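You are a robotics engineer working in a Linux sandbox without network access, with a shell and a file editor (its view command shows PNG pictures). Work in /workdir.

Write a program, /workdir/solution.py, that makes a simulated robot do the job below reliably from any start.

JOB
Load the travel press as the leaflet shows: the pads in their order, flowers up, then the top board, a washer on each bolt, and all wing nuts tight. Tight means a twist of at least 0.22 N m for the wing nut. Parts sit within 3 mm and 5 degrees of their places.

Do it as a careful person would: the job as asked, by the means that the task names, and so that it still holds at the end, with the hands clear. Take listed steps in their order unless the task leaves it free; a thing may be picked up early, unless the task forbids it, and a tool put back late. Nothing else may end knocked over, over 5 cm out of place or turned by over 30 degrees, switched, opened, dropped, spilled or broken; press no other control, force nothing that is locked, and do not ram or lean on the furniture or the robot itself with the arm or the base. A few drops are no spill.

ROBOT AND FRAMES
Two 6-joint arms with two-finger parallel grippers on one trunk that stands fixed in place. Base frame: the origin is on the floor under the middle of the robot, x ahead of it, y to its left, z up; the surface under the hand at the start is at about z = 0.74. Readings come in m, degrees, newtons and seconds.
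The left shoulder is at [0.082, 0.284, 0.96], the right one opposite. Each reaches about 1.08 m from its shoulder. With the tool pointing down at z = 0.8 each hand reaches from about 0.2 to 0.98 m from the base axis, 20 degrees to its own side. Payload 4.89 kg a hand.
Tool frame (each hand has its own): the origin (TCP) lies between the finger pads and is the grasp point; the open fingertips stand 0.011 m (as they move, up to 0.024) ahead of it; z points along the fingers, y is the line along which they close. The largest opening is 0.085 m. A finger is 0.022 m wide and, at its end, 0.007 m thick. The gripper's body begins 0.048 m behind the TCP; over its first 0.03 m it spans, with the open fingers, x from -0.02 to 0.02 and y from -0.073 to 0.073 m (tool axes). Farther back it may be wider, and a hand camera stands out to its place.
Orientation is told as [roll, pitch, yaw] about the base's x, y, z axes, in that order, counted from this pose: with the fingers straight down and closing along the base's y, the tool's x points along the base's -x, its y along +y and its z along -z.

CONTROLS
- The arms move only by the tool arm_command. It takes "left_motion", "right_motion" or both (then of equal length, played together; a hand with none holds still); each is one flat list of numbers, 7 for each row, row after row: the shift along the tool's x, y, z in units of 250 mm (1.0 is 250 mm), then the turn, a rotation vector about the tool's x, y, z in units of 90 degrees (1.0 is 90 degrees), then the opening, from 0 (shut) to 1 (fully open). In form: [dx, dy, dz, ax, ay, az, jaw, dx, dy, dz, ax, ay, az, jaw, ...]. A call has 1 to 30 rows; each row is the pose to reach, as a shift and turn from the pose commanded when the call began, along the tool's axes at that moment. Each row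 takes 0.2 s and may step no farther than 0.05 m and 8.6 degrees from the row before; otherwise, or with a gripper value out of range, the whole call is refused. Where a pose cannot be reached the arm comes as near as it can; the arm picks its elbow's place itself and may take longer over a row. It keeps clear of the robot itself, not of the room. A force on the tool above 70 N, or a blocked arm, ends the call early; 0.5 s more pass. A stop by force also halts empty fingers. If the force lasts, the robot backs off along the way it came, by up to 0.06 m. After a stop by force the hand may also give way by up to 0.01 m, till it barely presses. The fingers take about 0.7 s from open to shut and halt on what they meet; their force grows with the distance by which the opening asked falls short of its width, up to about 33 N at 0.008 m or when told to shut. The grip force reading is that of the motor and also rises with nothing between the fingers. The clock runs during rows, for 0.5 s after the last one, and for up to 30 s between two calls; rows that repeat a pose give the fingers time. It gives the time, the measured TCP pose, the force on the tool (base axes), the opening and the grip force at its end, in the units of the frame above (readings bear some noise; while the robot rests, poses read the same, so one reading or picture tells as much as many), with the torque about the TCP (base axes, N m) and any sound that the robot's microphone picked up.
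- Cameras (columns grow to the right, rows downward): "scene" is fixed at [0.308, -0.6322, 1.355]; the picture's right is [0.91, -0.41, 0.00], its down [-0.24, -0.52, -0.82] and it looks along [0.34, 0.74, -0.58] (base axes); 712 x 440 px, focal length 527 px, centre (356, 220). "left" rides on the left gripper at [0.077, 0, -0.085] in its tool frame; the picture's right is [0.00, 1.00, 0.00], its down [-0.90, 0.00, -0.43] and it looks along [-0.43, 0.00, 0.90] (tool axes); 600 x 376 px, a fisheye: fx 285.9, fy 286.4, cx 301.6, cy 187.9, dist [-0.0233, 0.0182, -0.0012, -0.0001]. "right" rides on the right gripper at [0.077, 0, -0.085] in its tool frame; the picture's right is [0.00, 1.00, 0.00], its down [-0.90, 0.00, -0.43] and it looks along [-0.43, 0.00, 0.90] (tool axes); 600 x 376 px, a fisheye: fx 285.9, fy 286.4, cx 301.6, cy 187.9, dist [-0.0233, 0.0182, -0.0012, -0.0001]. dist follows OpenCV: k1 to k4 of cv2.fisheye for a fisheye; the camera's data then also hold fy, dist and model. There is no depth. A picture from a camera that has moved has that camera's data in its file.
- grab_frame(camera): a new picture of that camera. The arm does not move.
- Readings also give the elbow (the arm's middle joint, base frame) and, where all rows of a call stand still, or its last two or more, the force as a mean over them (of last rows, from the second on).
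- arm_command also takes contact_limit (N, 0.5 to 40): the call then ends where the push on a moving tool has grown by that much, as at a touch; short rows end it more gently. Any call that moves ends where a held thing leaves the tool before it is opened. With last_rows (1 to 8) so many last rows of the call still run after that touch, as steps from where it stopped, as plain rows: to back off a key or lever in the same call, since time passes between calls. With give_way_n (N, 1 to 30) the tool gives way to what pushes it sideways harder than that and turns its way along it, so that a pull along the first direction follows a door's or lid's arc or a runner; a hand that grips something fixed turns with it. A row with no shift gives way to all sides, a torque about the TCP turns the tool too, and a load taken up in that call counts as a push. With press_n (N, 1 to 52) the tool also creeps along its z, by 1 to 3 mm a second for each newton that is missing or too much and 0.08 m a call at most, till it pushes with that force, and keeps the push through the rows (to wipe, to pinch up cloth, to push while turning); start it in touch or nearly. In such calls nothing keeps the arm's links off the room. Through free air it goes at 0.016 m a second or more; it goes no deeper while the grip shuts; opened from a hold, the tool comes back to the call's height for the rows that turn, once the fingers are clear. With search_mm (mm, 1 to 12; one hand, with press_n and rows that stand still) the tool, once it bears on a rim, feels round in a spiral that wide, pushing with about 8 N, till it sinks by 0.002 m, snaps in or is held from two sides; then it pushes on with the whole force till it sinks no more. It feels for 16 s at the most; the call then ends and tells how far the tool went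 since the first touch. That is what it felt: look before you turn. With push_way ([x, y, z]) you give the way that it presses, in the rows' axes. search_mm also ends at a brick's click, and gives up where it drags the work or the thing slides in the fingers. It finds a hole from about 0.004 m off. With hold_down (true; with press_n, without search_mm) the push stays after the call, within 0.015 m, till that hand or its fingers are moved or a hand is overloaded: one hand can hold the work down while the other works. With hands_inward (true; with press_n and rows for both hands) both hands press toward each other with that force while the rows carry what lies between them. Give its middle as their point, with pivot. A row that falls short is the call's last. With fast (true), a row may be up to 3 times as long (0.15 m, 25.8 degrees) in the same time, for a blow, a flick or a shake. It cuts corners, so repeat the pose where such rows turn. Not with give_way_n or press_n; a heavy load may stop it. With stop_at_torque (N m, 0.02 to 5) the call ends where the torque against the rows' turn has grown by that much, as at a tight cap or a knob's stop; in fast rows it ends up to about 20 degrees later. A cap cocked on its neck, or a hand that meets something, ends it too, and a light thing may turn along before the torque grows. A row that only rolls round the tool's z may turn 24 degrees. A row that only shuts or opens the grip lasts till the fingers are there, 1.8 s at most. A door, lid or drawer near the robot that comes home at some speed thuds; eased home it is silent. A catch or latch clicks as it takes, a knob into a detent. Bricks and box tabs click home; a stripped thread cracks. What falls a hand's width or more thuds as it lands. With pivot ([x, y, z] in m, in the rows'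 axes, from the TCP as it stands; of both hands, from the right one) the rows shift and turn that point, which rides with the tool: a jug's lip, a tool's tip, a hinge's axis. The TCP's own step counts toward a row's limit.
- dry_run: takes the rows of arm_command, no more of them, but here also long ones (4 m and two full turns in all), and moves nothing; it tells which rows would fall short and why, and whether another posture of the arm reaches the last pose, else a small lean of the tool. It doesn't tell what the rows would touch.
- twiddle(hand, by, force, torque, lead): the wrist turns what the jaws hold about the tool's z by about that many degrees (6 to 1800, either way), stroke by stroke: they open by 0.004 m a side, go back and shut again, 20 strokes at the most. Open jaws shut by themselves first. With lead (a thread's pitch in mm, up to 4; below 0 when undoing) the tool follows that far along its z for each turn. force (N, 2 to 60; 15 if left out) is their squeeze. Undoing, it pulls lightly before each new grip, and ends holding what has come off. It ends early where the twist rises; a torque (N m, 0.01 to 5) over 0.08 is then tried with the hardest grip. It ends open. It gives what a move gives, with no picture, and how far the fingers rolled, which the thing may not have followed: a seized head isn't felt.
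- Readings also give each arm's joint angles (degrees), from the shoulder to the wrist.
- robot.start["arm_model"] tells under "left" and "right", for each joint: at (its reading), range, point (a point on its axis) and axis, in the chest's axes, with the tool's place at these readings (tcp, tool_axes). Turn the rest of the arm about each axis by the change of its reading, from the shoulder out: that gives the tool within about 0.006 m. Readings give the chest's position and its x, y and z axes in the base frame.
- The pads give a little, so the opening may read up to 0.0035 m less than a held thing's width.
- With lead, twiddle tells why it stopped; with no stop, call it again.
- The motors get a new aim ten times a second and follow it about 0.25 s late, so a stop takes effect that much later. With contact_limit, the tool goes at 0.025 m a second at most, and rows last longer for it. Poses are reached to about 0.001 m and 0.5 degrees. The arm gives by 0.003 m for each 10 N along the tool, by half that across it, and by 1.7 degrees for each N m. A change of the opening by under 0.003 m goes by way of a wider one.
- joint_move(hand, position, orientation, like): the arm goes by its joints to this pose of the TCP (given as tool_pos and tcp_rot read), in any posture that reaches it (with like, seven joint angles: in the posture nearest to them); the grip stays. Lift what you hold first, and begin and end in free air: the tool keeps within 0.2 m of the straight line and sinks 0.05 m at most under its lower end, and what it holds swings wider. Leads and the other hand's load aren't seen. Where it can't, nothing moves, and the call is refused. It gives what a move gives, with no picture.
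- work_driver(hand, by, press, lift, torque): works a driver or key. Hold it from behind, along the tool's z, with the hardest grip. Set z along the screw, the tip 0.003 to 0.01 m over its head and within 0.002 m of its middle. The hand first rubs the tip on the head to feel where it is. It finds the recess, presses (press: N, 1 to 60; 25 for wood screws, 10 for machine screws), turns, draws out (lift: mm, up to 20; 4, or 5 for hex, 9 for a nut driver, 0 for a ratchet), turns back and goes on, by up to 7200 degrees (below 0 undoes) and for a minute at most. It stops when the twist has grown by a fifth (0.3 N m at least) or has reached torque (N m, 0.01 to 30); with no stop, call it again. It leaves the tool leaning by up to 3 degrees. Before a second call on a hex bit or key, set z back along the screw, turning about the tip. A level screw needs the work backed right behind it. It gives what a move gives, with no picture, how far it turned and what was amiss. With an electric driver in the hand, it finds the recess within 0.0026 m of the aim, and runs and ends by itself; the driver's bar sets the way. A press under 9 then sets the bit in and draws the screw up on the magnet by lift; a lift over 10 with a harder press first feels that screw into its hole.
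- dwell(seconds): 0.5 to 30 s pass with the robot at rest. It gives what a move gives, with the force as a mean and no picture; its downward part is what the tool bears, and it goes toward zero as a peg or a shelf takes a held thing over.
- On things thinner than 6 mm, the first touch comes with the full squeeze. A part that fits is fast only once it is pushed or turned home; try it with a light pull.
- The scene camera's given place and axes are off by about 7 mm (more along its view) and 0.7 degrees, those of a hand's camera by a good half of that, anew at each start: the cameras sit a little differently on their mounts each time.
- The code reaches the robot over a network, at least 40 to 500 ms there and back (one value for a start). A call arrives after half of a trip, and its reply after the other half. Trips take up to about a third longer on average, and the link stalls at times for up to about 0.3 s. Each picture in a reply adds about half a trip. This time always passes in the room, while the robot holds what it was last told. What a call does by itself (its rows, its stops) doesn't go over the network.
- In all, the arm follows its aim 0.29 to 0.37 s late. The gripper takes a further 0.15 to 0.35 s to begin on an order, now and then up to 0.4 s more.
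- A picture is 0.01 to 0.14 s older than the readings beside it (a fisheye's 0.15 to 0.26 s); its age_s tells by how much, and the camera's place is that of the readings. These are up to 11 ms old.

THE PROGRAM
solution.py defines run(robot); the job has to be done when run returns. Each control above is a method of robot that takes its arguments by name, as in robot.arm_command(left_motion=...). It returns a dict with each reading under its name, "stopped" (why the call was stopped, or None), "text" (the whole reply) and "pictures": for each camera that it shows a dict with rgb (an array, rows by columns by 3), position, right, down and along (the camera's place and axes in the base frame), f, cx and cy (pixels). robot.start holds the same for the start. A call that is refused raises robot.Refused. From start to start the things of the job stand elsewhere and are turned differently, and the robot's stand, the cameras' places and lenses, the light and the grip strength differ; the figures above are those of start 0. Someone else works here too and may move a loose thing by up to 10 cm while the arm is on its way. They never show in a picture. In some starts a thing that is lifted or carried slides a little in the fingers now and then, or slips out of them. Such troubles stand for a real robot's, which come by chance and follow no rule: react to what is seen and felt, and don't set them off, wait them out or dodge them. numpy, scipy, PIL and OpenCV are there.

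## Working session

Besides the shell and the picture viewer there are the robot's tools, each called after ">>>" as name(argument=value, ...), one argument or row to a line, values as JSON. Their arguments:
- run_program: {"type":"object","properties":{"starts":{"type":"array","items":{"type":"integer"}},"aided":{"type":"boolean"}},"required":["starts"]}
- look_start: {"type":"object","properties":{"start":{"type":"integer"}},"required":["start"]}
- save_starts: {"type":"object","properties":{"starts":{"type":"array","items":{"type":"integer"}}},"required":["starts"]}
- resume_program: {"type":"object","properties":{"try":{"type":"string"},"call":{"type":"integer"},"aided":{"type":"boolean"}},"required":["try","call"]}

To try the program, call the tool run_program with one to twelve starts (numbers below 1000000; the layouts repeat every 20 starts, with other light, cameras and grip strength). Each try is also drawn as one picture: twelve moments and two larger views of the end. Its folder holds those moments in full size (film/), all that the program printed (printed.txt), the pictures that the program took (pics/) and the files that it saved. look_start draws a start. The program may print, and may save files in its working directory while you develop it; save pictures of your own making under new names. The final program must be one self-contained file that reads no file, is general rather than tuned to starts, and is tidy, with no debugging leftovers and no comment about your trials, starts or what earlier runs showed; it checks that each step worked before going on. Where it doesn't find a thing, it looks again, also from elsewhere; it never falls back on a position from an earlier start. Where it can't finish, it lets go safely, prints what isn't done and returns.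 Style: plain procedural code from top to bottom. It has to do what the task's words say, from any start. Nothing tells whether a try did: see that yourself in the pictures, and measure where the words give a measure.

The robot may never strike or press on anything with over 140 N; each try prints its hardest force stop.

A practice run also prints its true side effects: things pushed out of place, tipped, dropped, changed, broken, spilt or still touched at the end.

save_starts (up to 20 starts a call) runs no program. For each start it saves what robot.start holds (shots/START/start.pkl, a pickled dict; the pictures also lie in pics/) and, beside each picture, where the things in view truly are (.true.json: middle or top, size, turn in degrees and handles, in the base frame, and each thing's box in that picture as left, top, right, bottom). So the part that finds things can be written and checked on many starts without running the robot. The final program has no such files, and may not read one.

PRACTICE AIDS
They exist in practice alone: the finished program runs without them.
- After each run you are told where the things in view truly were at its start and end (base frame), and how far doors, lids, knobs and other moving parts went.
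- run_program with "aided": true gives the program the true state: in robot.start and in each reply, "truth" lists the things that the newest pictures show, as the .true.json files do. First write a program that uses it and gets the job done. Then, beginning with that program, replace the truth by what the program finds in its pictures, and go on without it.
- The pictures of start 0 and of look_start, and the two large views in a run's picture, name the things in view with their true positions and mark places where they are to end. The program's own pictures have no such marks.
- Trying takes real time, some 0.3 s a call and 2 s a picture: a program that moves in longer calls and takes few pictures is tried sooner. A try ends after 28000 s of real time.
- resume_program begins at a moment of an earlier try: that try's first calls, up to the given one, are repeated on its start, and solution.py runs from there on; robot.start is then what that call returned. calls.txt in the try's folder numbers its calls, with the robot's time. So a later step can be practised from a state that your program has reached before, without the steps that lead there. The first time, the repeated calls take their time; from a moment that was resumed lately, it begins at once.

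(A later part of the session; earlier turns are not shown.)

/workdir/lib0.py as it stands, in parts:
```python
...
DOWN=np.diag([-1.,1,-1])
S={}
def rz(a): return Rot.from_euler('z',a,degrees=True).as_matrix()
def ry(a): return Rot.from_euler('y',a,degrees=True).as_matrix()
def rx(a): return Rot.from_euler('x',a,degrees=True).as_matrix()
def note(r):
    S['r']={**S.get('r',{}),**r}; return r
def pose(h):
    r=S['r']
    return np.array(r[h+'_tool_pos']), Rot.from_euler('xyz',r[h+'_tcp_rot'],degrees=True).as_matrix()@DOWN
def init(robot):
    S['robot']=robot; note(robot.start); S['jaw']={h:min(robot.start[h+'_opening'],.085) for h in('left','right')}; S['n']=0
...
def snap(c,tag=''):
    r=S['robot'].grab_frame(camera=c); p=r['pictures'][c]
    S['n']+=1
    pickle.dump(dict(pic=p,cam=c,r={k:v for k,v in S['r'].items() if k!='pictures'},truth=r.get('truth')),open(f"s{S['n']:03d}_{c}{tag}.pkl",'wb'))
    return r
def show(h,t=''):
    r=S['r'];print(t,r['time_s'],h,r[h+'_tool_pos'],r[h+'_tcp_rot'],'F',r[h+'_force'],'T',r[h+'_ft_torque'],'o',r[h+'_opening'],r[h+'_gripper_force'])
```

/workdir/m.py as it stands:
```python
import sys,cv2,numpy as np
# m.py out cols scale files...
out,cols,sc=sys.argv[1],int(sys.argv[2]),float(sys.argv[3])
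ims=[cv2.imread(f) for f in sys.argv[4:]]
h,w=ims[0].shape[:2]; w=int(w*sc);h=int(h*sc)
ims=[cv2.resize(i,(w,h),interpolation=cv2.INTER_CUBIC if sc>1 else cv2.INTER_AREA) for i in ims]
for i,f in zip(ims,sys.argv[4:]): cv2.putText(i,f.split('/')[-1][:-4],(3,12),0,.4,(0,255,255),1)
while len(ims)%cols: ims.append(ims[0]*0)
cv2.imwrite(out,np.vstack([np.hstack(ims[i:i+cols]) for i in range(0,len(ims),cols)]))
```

View /workdir/v/a.png

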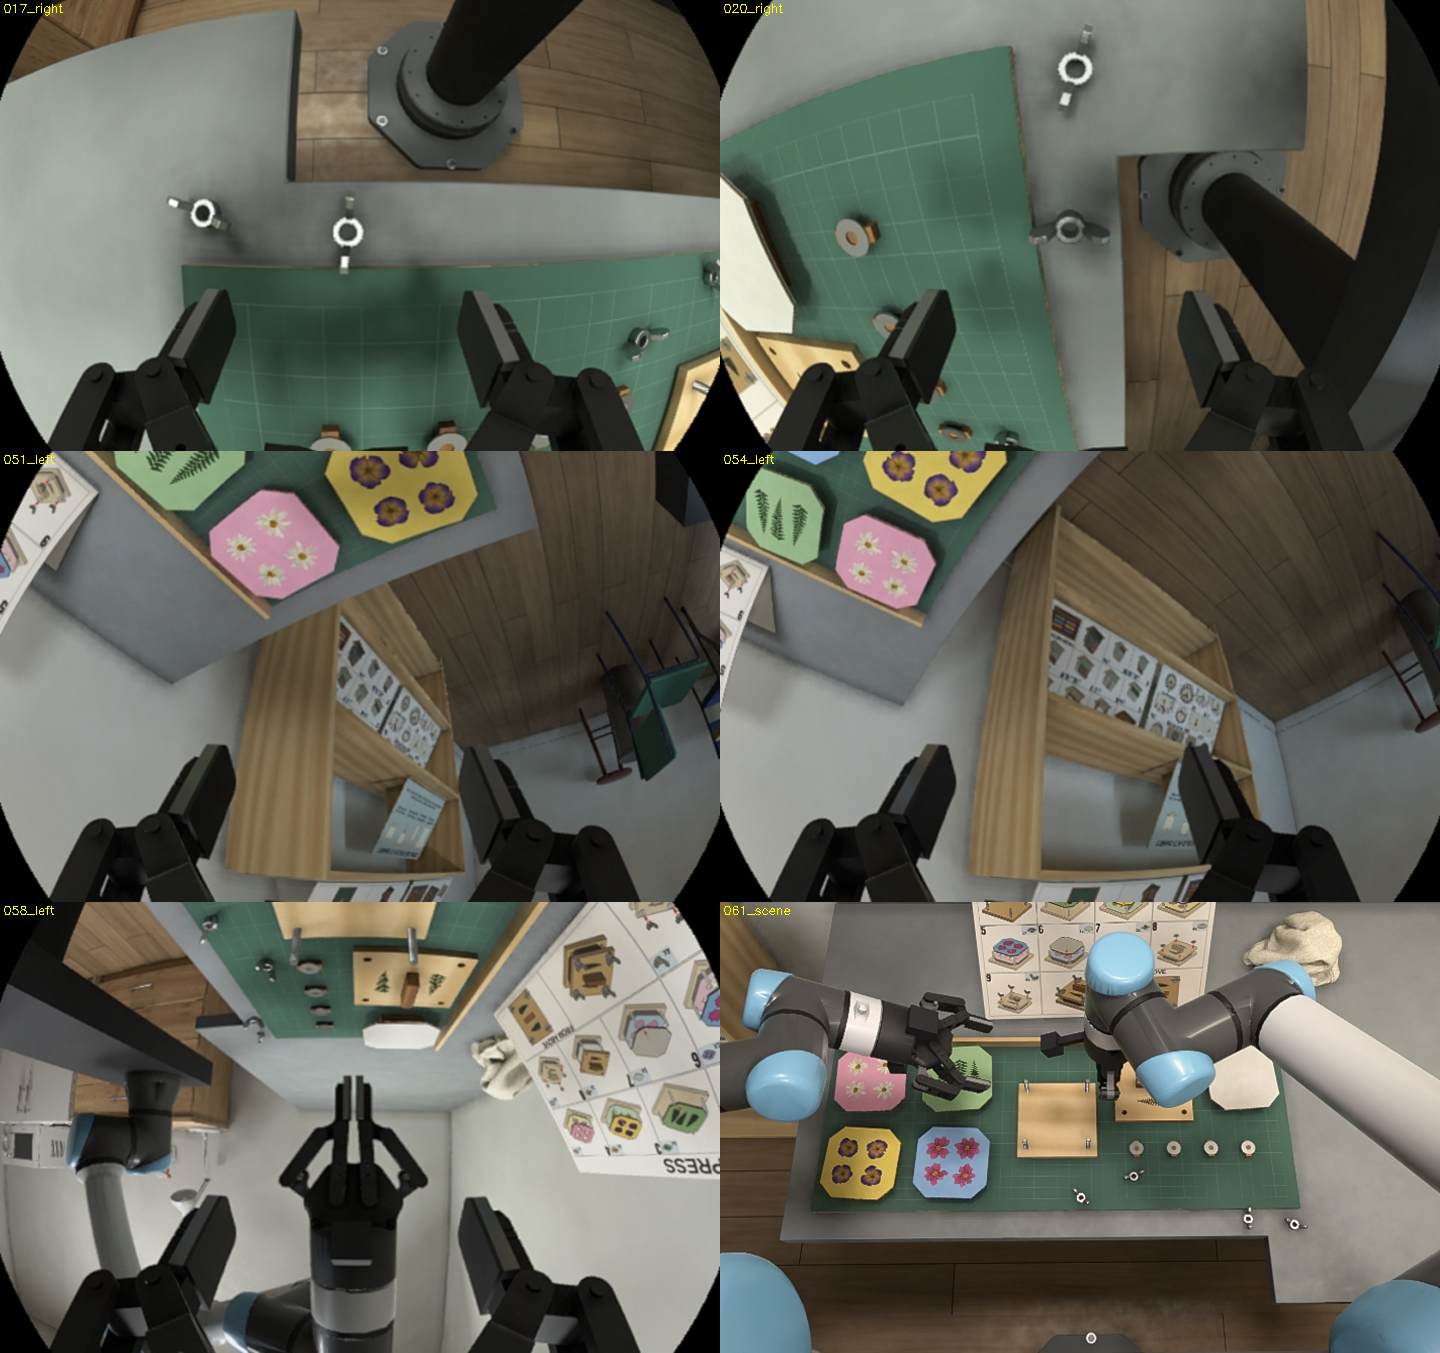

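```bash
cd /workdir; cat > cam0.py <<'E'
import numpy as np,cv2,pickle,glob
def load(run,n): return pickle.load(open(glob.glob(f'runs/{run:03d}_*/s{n:03d}_*.pkl')[0],'rb'))
def axes(p): return np.array([p['right'],p['down'],p['along']],float)
def project(p,X):
    c=(np.asarray(X,float)-p['position'])@axes(p).T
    if 'dist' not in p: return np.stack([p['cx']+p['f']*c[...,0]/c[...,2],p['cy']+p['f']*c[...,1]/c[...,2]],-1)
    r=np.hypot(c[...,0],c[...,1])+1e-12; t=np.arctan2(r,c[...,2]); k=p['dist']; t2=t*t
    s=t*(1+t2*(k[0]+t2*(k[1]+t2*(k[2]+t2*k[3]))))/r
    return np.stack([p['cx']+p['f']*s*c[...,0],p['cy']+p['fy']*s*c[...,1]],-1)
def ray(p,u):
    u=np.asarray(u,float)
    x=(u[...,0]-p['cx'])/p['f']; y=(u[...,1]-p['cy'])/p.get('fy',p['f'])
    if 'dist' not in p: d=np.stack([x,y,np.ones_like(x)],-1); d/=np.linalg.norm(d,axis=-1,keepdims=True); return d@axes(p)
    r=np.hypot(x,y)+1e-12;t=r.copy();k=p['dist']
    for _ in range(8): t2=t*t; t=r/(1+t2*(k[0]+t2*(k[1]+t2*(k[2]+t2*k[3]))))
    return np.stack([np.sin(t)*x/r,np.sin(t)*y/r,np.cos(t)],-1)@axes(p)
def hit(p,u,z):
    d=ray(p,u); return p['position']+d*((z-p['position'][2])/d[...,2])[...,None]
def tri(L):
    A=np.zeros((3,3));b=np.zeros(3)
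    for p,u in L:
        d=ray(p,u);M=np.eye(3)-np.outer(d,d);A+=M;b+=M@p['position']
    return np.linalg.solve(A,b)
def rect(p,o,ex,ey,w,h,res):
    a,b=np.meshgrid((np.arange(int(w/res))-int(w/res)/2)*res,(np.arange(int(h/res))-int(h/res)/2)*res)
    u=project(p,np.array(o)+a[...,None]*np.array(ex)+b[...,None]*np.array(ey)).astype(np.float32)
    return cv2.remap(p['rgb'],u[...,0],u[...,1],cv2.INTER_CUBIC)
def grid(im,res,step=.01):
    im=im.copy();o=im.copy();h,w=im.shape[:2]
    for k in range(-50,51):
        c=(255,0,0) if k%5==0 else (0,255,255)
        x=int(round(w/2+k*step/res));y=int(round(h/2+k*step/res))
        cv2.line(o,(x,0),(x,h),c);cv2.line(o,(0,y),(w,y),c)
    return cv2.addWeighted(im,.7,o,.3,0)
E
python3 - <<'E'
from cam0 import *
np.set_printoptions(precision=4,suppress=True)
b=np.array([.552,.07,0])
A=load(4,14)['pic'];B=load(4,15)['pic'];C=load(4,16)['pic'];D=load(4,18)['pic']
print('shelf',tri([(A,np.array([333,876-451])/1.2),(B,np.array([1042-720,872-451])/1.2)])-b, tri([(A,np.array([335,715-451])/1.2),(B,np.array([1048-720,692-451])/1.2)])-b)
print('table far corner',hit(A,np.array([174,683-451])/1.2,.74)-b,hit(A,np.array([538,528-451])/1.2,.74)-b)
L=lambda s:pickle.load(open(f'shots/{s}/start.pkl','rb'))['pictures']['scene']
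def sh(s,o):
    p=L(s);p['position']=p['position']-np.array([*o,0]);return p
p0=sh(0,(.652,.12));p7=sh(7,(.602,.02));p14=sh(14,(.552,.12));p19=sh(19,(.602,.17))
print('leaflet TL',tri([(p0,[477,53]),(p7,[44,129])]),tri([(p14,[520,18]),(p19,[58,137])]))
print('leaflet TR',tri([(p0,[676,122]),(p7,[197,2])]),'BR',tri([(p0,[577,288]),(p7,[282,130])]))
im=rect(C,[.5535,-.0094+.01,.9301+.04],[1,0,0],[0,0,-1],.2,.2,.0003)
im=(255*(im/255.)**.6).astype(np.uint8)
E=load(4,13)['pic']; i2=rect(E,b+[-.082,.18,.777],[0,-1,0],[-1,0,0],.2,.2,.0003)
E=load(4,5)['pic']; i3=rect(E,b+[.068,-.175,.758],[0,-1,0],[-1,0,0],.2,.2,.0003)
E=load(3,3)['pic']; i4=cv2.resize(E['rgb'][185:315,225:355],i3.shape[:2],interpolation=cv2.INTER_CUBIC)
cv2.imwrite('v/a.png',np.vstack([np.hstack([grid(im,.0003),grid(i2,.0003)]),np.hstack([grid(i3,.0003),i4])])[...,::-1])
E
```

```text
shelf [0.2246 0.6833 1.0755] [0.2241 0.6808 0.7653]
table far corner [0.497  0.4685 0.74  ] [-0.1982  0.4733  0.74  ]
leaflet TL [0.4018 0.2327 0.9685] [0.349  0.2297 1.0026]
leaflet TR [ 0.4348 -0.2451  0.9689] BR [ 0.293  -0.2552  0.6651]
```

View /workdir/v/a.png

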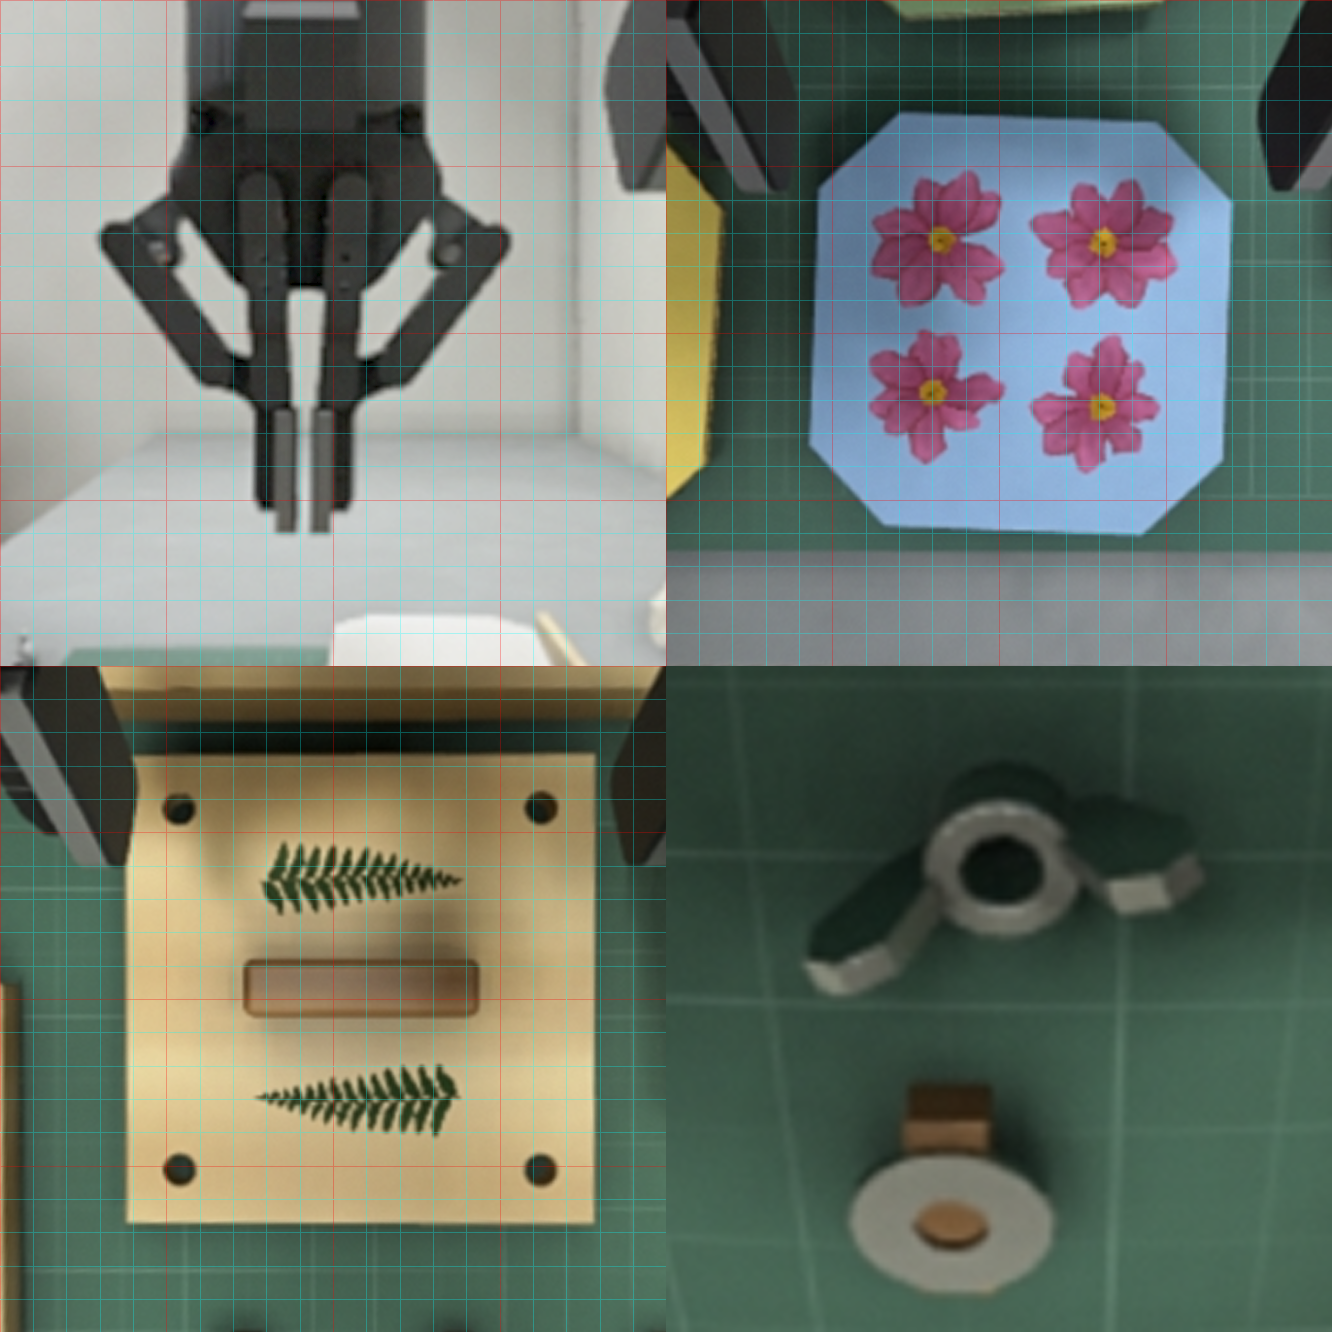

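```bash
cd /workdir; cat >> lib0.py <<'E'
def follow(h,way,step=.04,turn=8,hold=1,**kw):
    p0,R0=pose(h); p,R,j=p0,R0,S['jaw'][h]; rows=[]
    for q,Q,k in way:
        q=p if q is None else np.array(q,float); Q=R if Q is None else Q; k=j if k is None else k
        v=Rot.from_matrix(R.T@Q).as_rotvec()
        n=int(max(1,np.ceil(np.linalg.norm(q-p)/step),np.ceil(np.degrees(np.linalg.norm(v))/turn)))
        rows+=[(p+(q-p)*i/n,R@Rot.from_rotvec(v*i/n).as_matrix(),k) for i in range(1,n+1)]
        p,R,j=q,Q,k
    rows+=[rows[-1]]*hold
    S['jaw'][h]=j
    for i in range(0,len(rows),30):
        m=[float(x) for q,Q,k in rows[i:i+30] for x in [*(R0.T@(q-p0)/.25),*(Rot.from_matrix(R0.T@Q).as_rotvec(degrees=True)/90),k/.085]]
        r=note(S['robot'].arm_command(**{h+'_motion':m},**kw))
        extra(r)
        if r['stopped']: break
        p0,R0,_=rows[i:i+30][-1]
    return r
def extra(r):
    for l in r['text'].split('\n'):
        if not l.startswith(('time_s','left_','right_','chest','left joints allow','right joints allow')): print('  >>',l)
def go(h,p=None,R=None,j=None,**kw): return follow(h,[(p,R,j)],**kw)
def tip(o): return float(np.interp(o,[0,.024,.04,.06,.085],[.0242,.024,.0227,.019,.011]))
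def tru(name):
    return [t for t in S['r']['truth'] if name in t['name']]
def pt(name): print('     ',name,[(t['centre'],t['yaw'],t['tilt']) for t in tru(name)])
UP=np.array([0,0,1.])
def watch(h,tgt,dist,yaw,lean=0):
    R=rz(yaw)@ry(lean)@DOWN
    cam=np.array(tgt)-R@np.array([-.43,0,.903])*dist
    go(h,cam-R@np.array([.077,0,-.085]),R,.085)
def edgepose(edge,yaw,side,th,o,s0):
    # side=+1: tool points to +y. edge = lower edge of pad touching lower finger s0 behind tip
    R=rz(yaw)@rx(side*(90-th))@DOWN
    up=R[:,1]*side
    return edge+up*o/2-R[:,2]*(tip(o)-s0),R,o
E
cat lib0.py > solution.py; cat >> solution.py <<'E'
def pad(h,name,side,off,n,b,w=None):
    t=tru(name)[0]; c=np.array(t['centre']); yaw=t['yaw']+90
    a=rz(yaw)@[0,side,0]; ex=rz(yaw)@[1,0,0]
    e=c-a*.062+ex*off-UP*.002
    s0=.015
    p,R,o=edgepose(e-UP*.002-a*.018,yaw,side,45,.03,s0)
    follow(h,[(p+UP*.08,R,o)]); go(h,p,step=.02); go(h,p+a*.018,step=.006); show(h,'in'); 
    if w: snap(w)
    piv=e+a*.102; way=[]
    for u in np.linspace(0,1,9):
        al=20*u; th=45-23*u; d=np.radians(th-al)
        o=s0*np.tan(d)+.004/np.cos(d)
        ee=piv+.102*(-a*np.cos(np.radians(al))+UP*np.sin(np.radians(al)))
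        way.append(edgepose(ee,yaw,side,th,o,s0))
    follow(h,way,hold=0); show(h,'tilted'); pt(name)
    go(h,j=0); show(h,'shut'); pt(name)
    if w: snap(w)
    p,R=pose(h); go(h,p+UP*.06,step=.015); show(h,'up'); pt(name)
    a=np.array([0,side,0.]); ex=np.array([1.,0,0]); z=.761+.004*n
    far=np.array([b[0],b[1],z])+a*.062+ex*off
    def at(al,th,o,d=0): return edgepose(far+d+.124*(-a*np.cos(np.radians(al))+UP*np.sin(np.radians(al))),0,side,th,o,s0)
    p,R,o=at(25,25,.004,-a*.006)
    go(h,p+UP*.06,R,step=.025); show(h,'over'); pt(name)
    print('expected',far-a*.006+UP*.06+.062*(-a*np.cos(np.radians(25))+UP*np.sin(np.radians(25)))+.002*R[:,1]*side)
    go(h,p+UP*.002,R,step=.006,contact_limit=4); go(h,p+UP*.001+a*.005); show(h,'down'); pt(name)
    if w: snap(w)
    way=[]
    for u in np.linspace(0,1,9):
        al=25-17*u; th=25+20*u; d=np.radians(th-al)
        way.append(at(al,th,.008+s0*np.tan(d)+.004/np.cos(d)))
    follow(h,way); show(h,'low'); pt(name)
    if w: snap(w)
    p,R=pose(h); go(h,p-a*.02,step=.002); show(h,'out'); pt(name)
    if w: snap(w)
    go(h,p-a*.03+UP*.1); pt(name)
def run(robot):
    init(robot)
    b=np.array(tru('base')[0]['centre']); b[2]=0
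    watch('left',b+[0.03,.08,.78],.3,-60,-20)
    pad('right','green',1,.01,0,b,'left')
    watch('right',b+[0.0,.05,.78],.3,60,-20);snap('scene')
    go('left',b+[-.05,.35,.95],DOWN)
    pad('left','yellow',-1,0,1,b)
    pad('left','pink',-1,0,2,b)
    go('left',b+[-.05,.4,1.0],DOWN)
    pad('right','blue',1,-.004,3,b)
    pad('right','white',1,0,4,b)
    watch('right',b+[0,0,.78],.23,0,25);snap('right')
E
```

```text
(no output)
```

>>> run_program(
  starts=[2],
  aided=true,
)

```text
start 2: the program ran to its end; ended at 176 s after 72 calls; force stops 0; side effects: none; picture: runs/005_start2/film.png
truly, at the start (base frame, m): green blotting pad middle [0.627, 0.25, 0.775], turned -87.0 degrees; yellow blotting pad middle [0.47, 0.405, 0.775], turned -94.0 degrees; pink blotting pad middle [0.627, 0.405, 0.775], turned -88.0 degrees; blue blotting pad middle [0.47, 0.25, 0.775], turned -92.0 degrees; white blotting pad middle [0.627, -0.265, 0.775], turned -86.0 degrees; travel press top middle [0.62, -0.105, 0.765], turned -90.0 degrees; washer middle [0.498, -0.07, 0.758], turned -90.0 degrees; washer middle [0.498, -0.136, 0.758], turned -90.0 degrees; washer middle [0.498, -0.202, 0.758], turned -90.0 degrees; washer middle [0.498, -0.268, 0.758], turned -90.0 degrees; wing nut middle [0.374, -0.257, 0.75], turned 175.0 degrees; wing nut middle [0.448, -0.063, 0.759], turned -71.0 degrees; wing nut middle [0.364, -0.335, 0.75], turned -112.0 degrees; wing nut middle [0.411, 0.029, 0.759], turned -135.0 degrees; travel press work board middle [0.552, 0.07, 0.756], turned -90.0 degrees; travel press base middle [0.552, 0.07, 0.777], turned -90.0 degrees
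truly, at the end (base frame, m): green blotting pad middle [0.552, 0.072, 0.766], turned -92.0 degrees; yellow blotting pad middle [0.55, 0.072, 0.77], turned -90.0 degrees; pink blotting pad middle [0.551, 0.069, 0.774], turned -89.0 degrees; blue blotting pad middle [0.551, 0.069, 0.778], turned -89.0 degrees; white blotting pad middle [0.552, 0.07, 0.782], turned -90.0 degrees; travel press top middle [0.62, -0.105, 0.765], turned -90.0 degrees; washer middle [0.498, -0.07, 0.758], turned -90.0 degrees; washer middle [0.498, -0.136, 0.758], turned -90.0 degrees; washer middle [0.498, -0.202, 0.758], turned -90.0 degrees; washer middle [0.498, -0.268, 0.758], turned -90.0 degrees; wing nut middle [0.374, -0.257, 0.75], turned 175.0 degrees; wing nut middle [0.448, -0.063, 0.759], turned -71.0 degrees; wing nut middle [0.364, -0.335, 0.75], turned -112.0 degrees; wing nut middle [0.411, 0.029, 0.759], turned -135.0 degrees; travel press base middle [0.551, 0.071, 0.777], turned -91.0 degrees; travel press work board middle [0.552, 0.07, 0.756], turned -90.0 degrees
 0.5, -1.2] T [-0.01, -0.01, -0.02] o 0.0043 6.3
      blue [([0.469, 0.254, 0.788], -92.0, 21)]
shut 122.4 right [0.464, 0.1873, 0.8139] [68.2, -0.1, -2.0] F [-0.4, 0.0, -0.2] T [0.01, -0.02, 0.01] o 0.0043 6.1
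      blue [([0.469, 0.254, 0.788], -92.0, 21)]
up 124.2 right [0.4639, 0.1876, 0.8736] [68.1, -0.1, -2.0] F [0.7, 0.1, -0.7] T [-0.02, -0.01, 0.05] o 0.0043 6.1
      blue [([0.47, 0.254, 0.847], -92.0, 22)]
over 127.1 right [0.5467, 0.0058, 0.8914] [64.9, -0.2, -0.2] F [-0.4, -0.3, -0.7] T [-0.01, 0.01, -0.04] o 0.0043 5.9
      blue [([0.55, 0.071, 0.861], -90.0, 25)]
expected [0.548      0.07065415 0.86101495]
down 131.7 right [0.5478, 0.0108, 0.8332] [65.2, 0.1, -0.2] F [-0.1, -2.7, 1.4] T [0.02, -0.04, -0.02] o 0.0043 5.6
      blue [([0.551, 0.076, 0.803], -90.0, 24)]
low 135.1 right [0.5477, 0.0118, 0.805] [44.9, 0.1, 0.1] F [0.9, 1.1, 1.9] T [0.05, -0.01, 0.01] o 0.0268 0.2
      blue [([0.551, 0.072, 0.784], -90.0, 6)]
out 138.2 right [0.5481, -0.008, 0.8047] [44.9, 0.1, 0.1] F [0.2, 0.7, 0.1] T [0.01, 0.02, -0.05] o 0.0239 0.0
      blue [([0.55, 0.071, 0.778], -89.0, 0)]
      blue [([0.55, 0.071, 0.778], -89.0, 0)]
in 146.3 right [0.6315, -0.3222, 0.7883] [44.9, -0.3, 4.2] F [0.3, 1.0, -1.3] T [-0.03, 0.0, 0.0] o 0.0302 0.1
tilted 148.9 right [0.6313, -0.3288, 0.8136] [68.2, 0.4, 3.5] F [0.3, 1.1, 0.2] T [0.07, -0.02, -0.04] o 0.0038 10.3
      white [([0.627, -0.263, 0.788], -86.0, 21)]
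shut 155.0 right [0.6312, -0.3287, 0.8136] [68.2, 0.4, 3.5] F [0.4, 0.2, 0.6] T [0.05, 0.03, -0.03] o 0.0038 10.5
      white [([0.627, -0.263, 0.788], -86.0, 21)]
up 156.8 right [0.631, -0.3286, 0.8741] [68.0, 0.3, 4.0] F [0.3, -0.1, -0.4] T [-0.01, 0.01, 0.0] o 0.0038 10.4
      white [([0.626, -0.263, 0.848], -86.0, 22)]
over 160.7 right [0.5537, 0.006, 0.8957] [65.2, -0.2, 0.1] F [-0.3, -0.5, -0.8] T [-0.05, -0.01, 0.0] o 0.0038 10.1
      white [([0.553, 0.07, 0.866], -90.0, 25)]
expected [0.552      0.07065415 0.86501495]
down 165.4 right [0.5517, 0.0109, 0.8364] [65.0, 0.3, -0.4] F [0.2, -0.2, 0.0] T [0.06, -0.02, -0.04] o 0.0038 10.0
      white [([0.552, 0.075, 0.807], -90.0, 24)]
low 168.3 right [0.5525, 0.0115, 0.8093] [45.1, -0.1, 0.3] F [-0.6, -0.1, 2.0] T [0.01, 0.04, 0.0] o 0.0241 0.1
      white [([0.551, 0.072, 0.788], -89.0, 6)]
out 171.3 right [0.552, -0.0076, 0.8087] [45.1, -0.1, 0.3] F [0.2, -0.1, -0.4] T [-0.01, 0.02, -0.02] o 0.0241 0.1
      white [([0.552, 0.07, 0.782], -90.0, 0)]
      white [([0.552, 0.07, 0.782], -90.0, 0)]
```

```bash
cd /workdir; head -44 runs/005_start2/printed.txt | cut -c1-200
```

```text
in 9.5 right [0.6403, 0.1934, 0.7878] [44.9, -0.1, 3.0] F [0.4, 0.1, 0.5] T [-0.03, 0.03, -0.01] o 0.0303 0.1
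tilted 12.4 right [0.6393, 0.1873, 0.8133] [68.0, 0.0, 2.8] F [0.7, 0.5, 1.1] T [0.05, 0.02, -0.01] o 0.0043 11.1
      green [([0.626, 0.252, 0.788], -87.0, 21)]
shut 18.5 right [0.6394, 0.1873, 0.8133] [68.1, 0.0, 2.9] F [0.5, 0.3, 0.7] T [0.08, 0.03, 0.04] o 0.0043 10.8
      green [([0.626, 0.252, 0.788], -87.0, 21)]
up 20.6 right [0.6397, 0.1874, 0.8735] [67.9, -0.1, 2.9] F [0.6, 0.5, -0.1] T [-0.01, 0.03, 0.0] o 0.0043 10.8
      green [([0.626, 0.252, 0.847], -87.0, 22)]
over 23.2 right [0.5622, 0.0048, 0.8792] [65.3, 0.0, 0.1] F [0.2, 0.3, 0.7] T [0.02, 0.0, 0.01] o 0.0043 11.1
      green [([0.552, 0.068, 0.85], -90.0, 25)]
expected [0.562      0.07065415 0.84901495]
down 27.8 right [0.5614, 0.0108, 0.8198] [64.9, -0.1, 0.1] F [-0.3, -0.2, 0.1] T [0.05, -0.03, -0.01] o 0.0043 10.1
      green [([0.551, 0.075, 0.791], -90.0, 24)]
low 31.6 right [0.5618, 0.0112, 0.794] [45.1, 0.4, 0.1] F [-0.4, 0.2, 2.6] T [-0.01, 0.0, 0.0] o 0.027 0.1
      green [([0.552, 0.072, 0.772], -89.0, 6)]
out 35.0 right [0.5622, -0.008, 0.7932] [45.2, 0.3, 0.1] F [0.3, 0.0, 0.0] T [-0.02, 0.0, 0.04] o 0.0249 0.0
      green [([0.552, 0.072, 0.766], -89.0, 0)]
      green [([0.552, 0.072, 0.766], -89.0, 0)]
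in 48.8 left [0.4731, 0.4629, 0.788] [-45.0, 0.1, -3.5] F [0.0, 1.0, 0.1] T [0.02, -0.01, 0.02] o 0.0299 0.1
tilted 51.4 left [0.4746, 0.4679, 0.8136] [-68.1, 0.0, -4.0] F [-0.4, -0.3, 0.3] T [-0.1, 0.02, -0.02] o 0.0041 19.2
      yellow [([0.47, 0.403, 0.789], -94.0, 21)]
shut 52.7 left [0.4746, 0.4678, 0.8136] [-68.2, 0.0, -4.0] F [0.1, 0.1, 1.0] T [-0.12, 0.06, 0.0] o 0.0041 18.5
      yellow [([0.47, 0.403, 0.789], -94.0, 21)]
up 54.5 left [0.4736, 0.4674, 0.8728] [-67.9, -0.1, -4.0] F [-0.2, 0.5, 0.4] T [0.03, 0.02, -0.01] o 0.0041 18.6
      yellow [([0.469, 0.403, 0.847], -94.0, 22)]
over 58.3 left [0.551, 0.1325, 0.8836] [-65.3, 0.1, -0.2] F [1.1, -0.1, -0.2] T [0.02, -0.03, -0.03] o 0.0041 18.6
      yellow [([0.551, 0.069, 0.854], -91.0, 25)]
expected [0.552      0.06934585 0.85301495]
down 63.1 left [0.5526, 0.129, 0.8245] [-64.8, 0.0, -0.2] F [0.1, 0.3, 0.9] T [-0.09, 0.0, 0.04] o 0.0041 19.0
      yellow [([0.553, 0.066, 0.795], -90.0, 24)]
low 66.0 left [0.5516, 0.1282, 0.7974] [-44.9, 0.0, 0.0] F [-0.1, -0.5, -0.3] T [-0.02, 0.02, 0.01] o 0.0244 0.0
      yellow [([0.552, 0.069, 0.777], -91.0, 7)]
out 69.0 left [0.5517, 0.1483, 0.7964] [-44.9, 0.0, 0.0] F [0.0, 0.7, 0.5] T [-0.01, 0.0, 0.02] o 0.0244 0.1
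      yellow [([0.551, 0.071, 0.77], -91.0, 0)]
      yellow [([0.551, 0.071, 0.77], -91.0, 0)]
in 77.1 left [0.6252, 0.4628, 0.7875] [-45.1, 0.1, 2.2] F [-0.8, -0.1, -0.3] T [-0.03, 0.0, 0.02] o 0.0299 0.2
tilted 79.8 left [0.6251, 0.4681, 0.814] [-67.9, -0.1, 2.2] F [0.5, -1.6, 0.6] T [-0.07, -0.01, -0.06] o 0.0042 13.0
      pink [([0.628, 0.402, 0.788], -87.0, 21)]
shut 85.8 left [0.625, 0.4679, 0.814] [-68.0, -0.1, 2.2] F [1.0, -1.9, 1.2] T [-0.05, -0.01, -0.01] o 0.0042 13.8
      pink [([0.627, 0.402, 0.788], -87.0, 21)]
up 87.6 left [0.6252, 0.4685, 0.8733] [-67.8, -0.1, 2.2] F [-1.1, 0.1, -1.3] T [0.0, -0.01, -0.02] o 0.0042 12.7
      pink [([0.628, 0.403, 0.847], -87.0, 22)]
over 91.5 left [0.5499, 0.1328, 0.8874] [-64.9, 0.2, 0.0] F [0.0, -0.2, 0.2] T [-0.02, 0.02, -0.03] o 0.0042 12.5
      pink [([0.55, 0.068, 0.857], -90.0, 25)]
expected [0.552      0.06934585 0.85701495]
```

View /workdir/runs/005_start2/film.png

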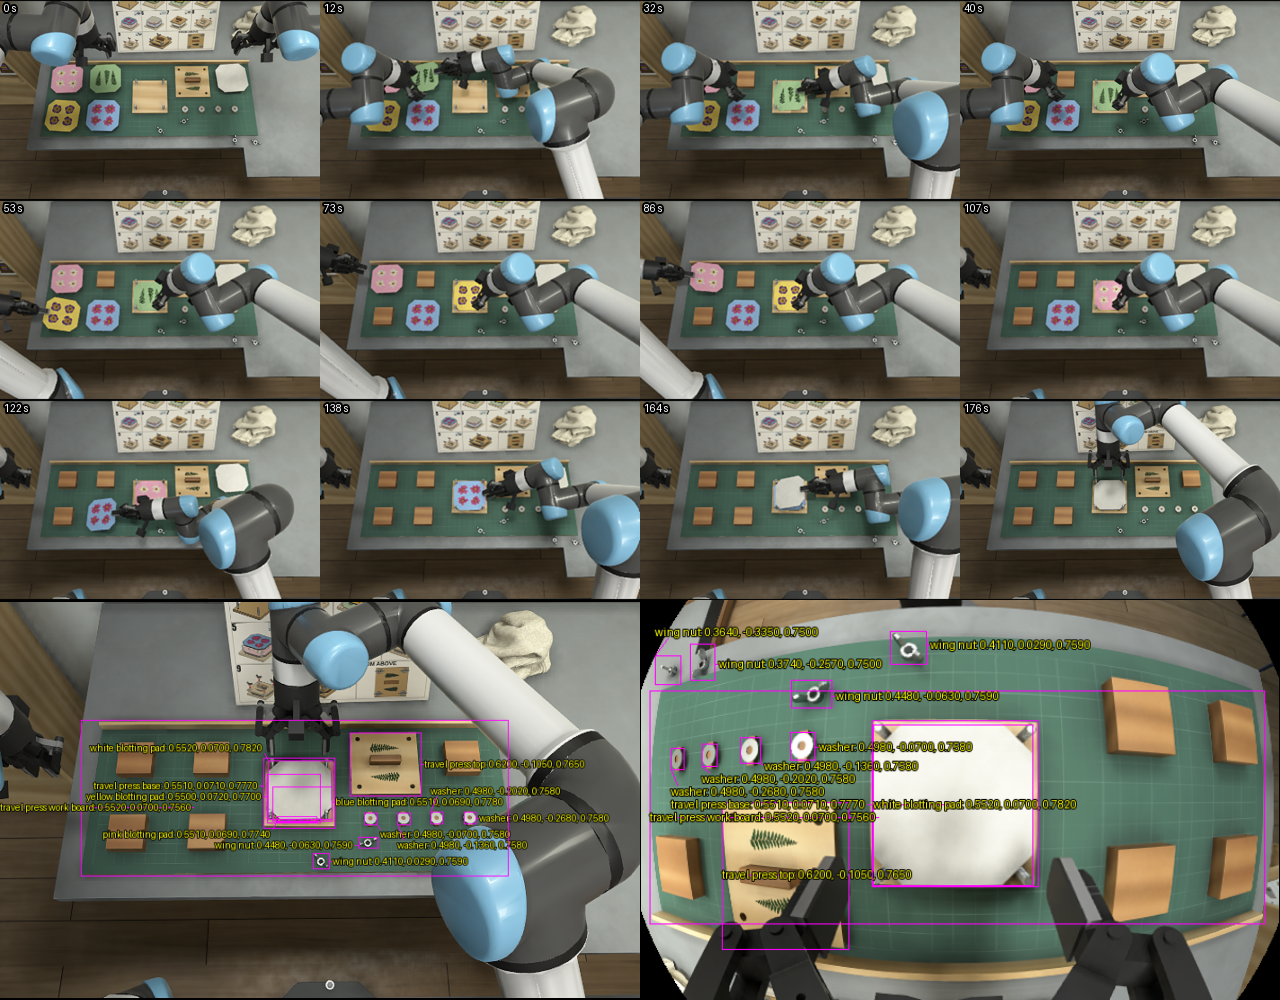

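```bash
cd /workdir; cp solution.py t_pads.py; cat lib0.py > solution.py; cat >> solution.py <<'E'
def run(robot):
    init(robot); h='right'
    b=np.array([.5512,.0708,0]); by=-.7
    go('left',[.5,.45,1.05],DOWN)
    R=rz(90)@DOWN
    go(h,[.62,-.105,.86],R,.04)
    go(h,[.62,-.105,.775],step=.004,contact_limit=3); show(h,'touch top')
    p,_=pose(h); ztop=p[2]-tip(.04); print(ztop)
    go(h,[.62,-.105,ztop+.024+.003]); go(h,j=0); show(h,'grip')
    go(h,[.62,-.105,.87],step=.02); show(h,'up'); pt('press')
    go(h,b+UP*(ztop+.027+.056+.004),rz(by)@R,hold=2);snap(h)
    go(h,b+UP*(ztop+.027+.033),step=.0015,contact_limit=4); show(h,'down'); pt('press')
    if pose(h)[0][2]>ztop+.027+.045:
        go(h,hold=3,press_n=6,search_mm=4); show(h,'search'); pt('press')
    go(h,j=.04); go(h,b+UP*.87); pt('press')
    zt=ztop+.035
    bolt=b+rz(by)@[-.054,-.054,0]
    go(h,[.498,-.07,.86],DOWN,.036); go(h,[.498,-.07,.756+.024],step=.02,hold=2); snap(h); go(h,j=0); show(h,'washer')
    go(h,[.498,-.07,.85],step=.02); go(h,bolt+UP*.85); go(h,bolt+UP*(.805+.024+.003),hold=2); pt('washer'); snap(h)
    go(h,bolt+UP*(zt+.0235),step=.001,contact_limit=3); show(h,'down'); pt('washer'); snap(h)
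    if pose(h)[0][2]>.825:
        go(h,hold=3,press_n=4,search_mm=3); show(h,'search'); pt('washer');pt('press')
    go(h,j=.036); go(h,bolt+UP*.86); pt('washer')
    go(h,[.448,-.063,.86],rz(19)@DOWN,.055); go(h,[.448,-.063,.749+.023+.005],step=.02,hold=2); snap(h); go(h,j=0); show(h,'nut');snap(h)
    go(h,[.448,-.063,.86],step=.02); go(h,bolt+UP*.86,DOWN); go(h,bolt+UP*(.805+.028+.003),hold=2); pt('wing'); snap(h)
    go(h,bolt+UP*(.805+.028-.004),step=.0005,contact_limit=3); show(h,'down'); pt('wing'); snap(h)
    for i in range(3):
        r=note(robot.twiddle(hand=h,by=720 if i==0 else 1800,lead=1.25,torque=.3)); extra(r); show(h,'tw'); pt('wing');pt('press');snap(h)
E
```

```text
(no output)
```

>>> resume_program(
  try="005_start2",
  call=72,
  aided=true,
)

```text
start 2: the program ran to its end; ended at 424 s after 41 calls; force stops 0; side effects: travel press nut1 is still touched; picture: runs/006_start2/film.png
truly, at the start (base frame, m): green blotting pad middle [0.627, 0.25, 0.775], turned -87.0 degrees; yellow blotting pad middle [0.47, 0.405, 0.775], turned -94.0 degrees; pink blotting pad middle [0.627, 0.405, 0.775], turned -88.0 degrees; blue blotting pad middle [0.47, 0.25, 0.775], turned -92.0 degrees; white blotting pad middle [0.627, -0.265, 0.775], turned -86.0 degrees; travel press top middle [0.62, -0.105, 0.765], turned -90.0 degrees; washer middle [0.498, -0.07, 0.758], turned -90.0 degrees; washer middle [0.498, -0.136, 0.758], turned -90.0 degrees; washer middle [0.498, -0.202, 0.758], turned -90.0 degrees; washer middle [0.498, -0.268, 0.758], turned -90.0 degrees; wing nut middle [0.374, -0.257, 0.75], turned 175.0 degrees; wing nut middle [0.448, -0.063, 0.759], turned -71.0 degrees; wing nut middle [0.364,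 -0.335, 0.75], turned -112.0 degrees; wing nut middle [0.411, 0.029, 0.759], turned -135.0 degrees; travel press work board middle [0.552, 0.07, 0.756], turned -90.0 degrees; travel press base middle [0.552, 0.07, 0.777], turned -90.0 degrees
truly, at the end (base frame, m): green blotting pad middle [0.552, 0.075, 0.766], turned -99.0 degrees; yellow blotting pad middle [0.55, 0.074, 0.77], turned -97.0 degrees; pink blotting pad middle [0.551, 0.072, 0.774], turned -96.0 degrees; blue blotting pad middle [0.551, 0.072, 0.778], turned -96.0 degrees; white blotting pad middle [0.551, 0.073, 0.782], turned -97.0 degrees; travel press top middle [0.551, 0.073, 0.8], turned -98.0 degrees; washer middle [0.49, 0.027, 0.795], turned -96.0 degrees; washer middle [0.498, -0.136, 0.758], turned -90.0 degrees; washer middle [0.498, -0.202, 0.758], turned -90.0 degrees; washer middle [0.498, -0.268, 0.758], turned -90.0 degrees; wing nut middle [0.374, -0.257, 0.75], turned 175.0 degrees; wing nut middle [0.491, 0.027, 0.806], turned -60.0 degrees; wing nut middle [0.364, -0.335, 0.75], turned -112.0 degrees; wing nut middle [0.411, 0.029, 0.759], turned -135.0 degrees; travel press base middle [0.552, 0.073, 0.777], turned -98.0 degrees; travel press work board middle [0.552, 0.07, 0.756], turned -90.0 degrees
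-0.3, 1.1] T [-0.06, 0.0, 0.02] o 0.0239 32.1
      washer [([0.496, 0.018, 0.795], -90.0, 1), ([0.498, -0.136, 0.758], -90.0, 0), ([0.498, -0.202, 0.758], -90.0, 0), ([0.498, -0.268, 0.758], -90.0, 0)]
      press [([0.551, 0.071, 0.8], -91.0, 0), ([0.551, 0.071, 0.777], -91.0, 0), ([0.552, 0.07, 0.756], -90.0, 0)]
      washer [([0.496, 0.018, 0.794], -90.0, 0), ([0.498, -0.136, 0.758], -90.0, 0), ([0.498, -0.202, 0.758], -90.0, 0), ([0.498, -0.268, 0.758], -90.0, 0)]
nut 231.2 right [0.4474, -0.0634, 0.7772] [0.0, -0.2, 18.9] F [1.3, -0.2, 0.6] T [0.01, 0.02, -0.01] o 0.0388 31.3
      wing [([0.374, -0.257, 0.75], 175.0, 0), ([0.498, 0.017, 0.819], -90.0, 1), ([0.364, -0.335, 0.75], -112.0, 0), ([0.411, 0.029, 0.759], -135.0, 0)]
  >> stopped in row 16 (right hand): the force on the tool changed by as much as was asked; the commanded pose now lies on the row's line, as far along as the tool got
down 240.8 right [0.4958, 0.0182, 0.8313] [-0.3, 0.1, 0.0] F [-1.3, 0.1, 0.0] T [-0.17, -0.02, -0.02] o 0.0388 31.2
      wing [([0.374, -0.257, 0.75], 175.0, 0), ([0.497, 0.018, 0.813], -90.0, 0), ([0.364, -0.335, 0.75], -112.0, 0), ([0.411, 0.029, 0.759], -135.0, 0)]
  >> fingers rolled: 720.0
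  >> strokes: 6
tw 296.4 right [0.4965, 0.0177, 0.8296] [0.6, 0.8, 0.4] F [0.7, -0.1, 0.3] T [0.02, 0.03, 0.0] o 0.0576 0.1
      wing [([0.374, -0.257, 0.75], 175.0, 0), ([0.496, 0.018, 0.811], -90.0, 0), ([0.364, -0.335, 0.75], -112.0, 0), ([0.411, 0.029, 0.759], -135.0, 0)]
      press [([0.551, 0.071, 0.799], -91.0, 0), ([0.551, 0.071, 0.777], -91.0, 0), ([0.552, 0.07, 0.756], -90.0, 0)]
  >> fingers rolled: 1020.0
  >> strokes: 7
tw 367.5 right [0.4951, 0.0189, 0.8281] [-1.1, -0.1, -119.8] F [0.5, -0.3, -1.1] T [-0.01, -0.02, -0.02] o 0.0576 0.0
      wing [([0.374, -0.257, 0.75], 175.0, 0), ([0.495, 0.019, 0.807], -29.0, 0), ([0.364, -0.335, 0.75], -112.0, 0), ([0.411, 0.029, 0.759], -135.0, 0)]
      press [([0.55, 0.071, 0.8], -92.0, 0), ([0.55, 0.072, 0.777], -92.0, 0), ([0.552, 0.07, 0.756], -90.0, 0)]
  >> fingers rolled: 484.0
  >> strokes: 4
  >> stopped: the grip shut on nothing
tw 423.1 right [0.4952, 0.0199, 0.8265] [-0.1, 0.8, -59.8] F [-0.2, -1.3, -0.2] T [0.01, -0.01, 0.02] o 0.0156 31.6
      wing [([0.374, -0.257, 0.75], 175.0, 0), ([0.491, 0.027, 0.806], -60.0, 0), ([0.364, -0.335, 0.75], -112.0, 0), ([0.411, 0.029, 0.759], -135.0, 0)]
      press [([0.551, 0.073, 0.8], -98.0, 0), ([0.552, 0.073, 0.777], -98.0, 0), ([0.552, 0.07, 0.756], -90.0, 0)]
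```

```bash
cd /workdir; head -14 runs/006_start2/printed.txt | cut -c1-200;  P=($(ls runs/006_start2/pics/*right.png | tail -n 11)); python3 m.py v/a.png 3 .9 ${P[0]} ${P[2]} ${P[5]} ${P[6]} ${P[8]} ${P[10]}
```

```text
  >> stopped in row 23 (right hand): the force on the tool changed by as much as was asked; the commanded pose now lies on the row's line, as far along as the tool got
touch top 185.8 right [0.6198, -0.1046, 0.7814] [0.1, 0.3, 89.7] F [-0.2, -0.3, 0.8] T [0.01, -0.04, 0.01] o 0.0404 0.0
0.7586999999999999
grip 189.4 right [0.6197, -0.1045, 0.7856] [0.1, 0.3, 89.7] F [-0.4, -0.9, -0.2] T [0.02, -0.01, 0.0] o 0.0157 32.1
up 191.4 right [0.6197, -0.1049, 0.87] [0.1, 0.3, 89.7] F [0.5, 0.1, -1.3] T [0.03, 0.0, 0.02] o 0.0157 31.7
      press [([0.62, -0.105, 0.85], -90.0, 0), ([0.551, 0.071, 0.777], -91.0, 0), ([0.552, 0.07, 0.756], -90.0, 0)]
down 198.6 right [0.5511, 0.0704, 0.8201] [0.1, 0.2, 89.1] F [0.2, -0.7, 0.7] T [-0.05, -0.03, 0.0] o 0.0157 32.2
      press [([0.551, 0.07, 0.8], -91.0, 0), ([0.551, 0.071, 0.777], -91.0, 0), ([0.552, 0.07, 0.756], -90.0, 0)]
      press [([0.551, 0.07, 0.799], -91.0, 0), ([0.551, 0.071, 0.777], -91.0, 0), ([0.552, 0.07, 0.756], -90.0, 0)]
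washer 209.2 right [0.4988, -0.0701, 0.7802] [0.3, 0.0, 0.2] F [0.4, -0.1, 0.9] T [-0.03, -0.03, -0.02] o 0.0239 31.9
      washer [([0.496, 0.017, 0.81], -90.0, 1), ([0.498, -0.136, 0.758], -90.0, 0), ([0.498, -0.202, 0.758], -90.0, 0), ([0.498, -0.268, 0.758], -90.0, 0)]
  >> stopped in row 7 (right hand): the force on the tool changed by as much as was asked; the commanded pose now lies on the row's line, as far along as the tool got
down 216.6 right [0.4955, 0.0172, 0.828] [0.3, 0.0, 0.2] F [0.1, -0.6, 0.0] T [0.03, -0.01, 0.02] o 0.0239 31.6
      washer [([0.495, 0.017, 0.806], -90.0, 1), ([0.498, -0.136, 0.758], -90.0, 0), ([0.498, -0.202, 0.758], -90.0, 0), ([0.498, -0.268, 0.758], -90.0, 0)]
```

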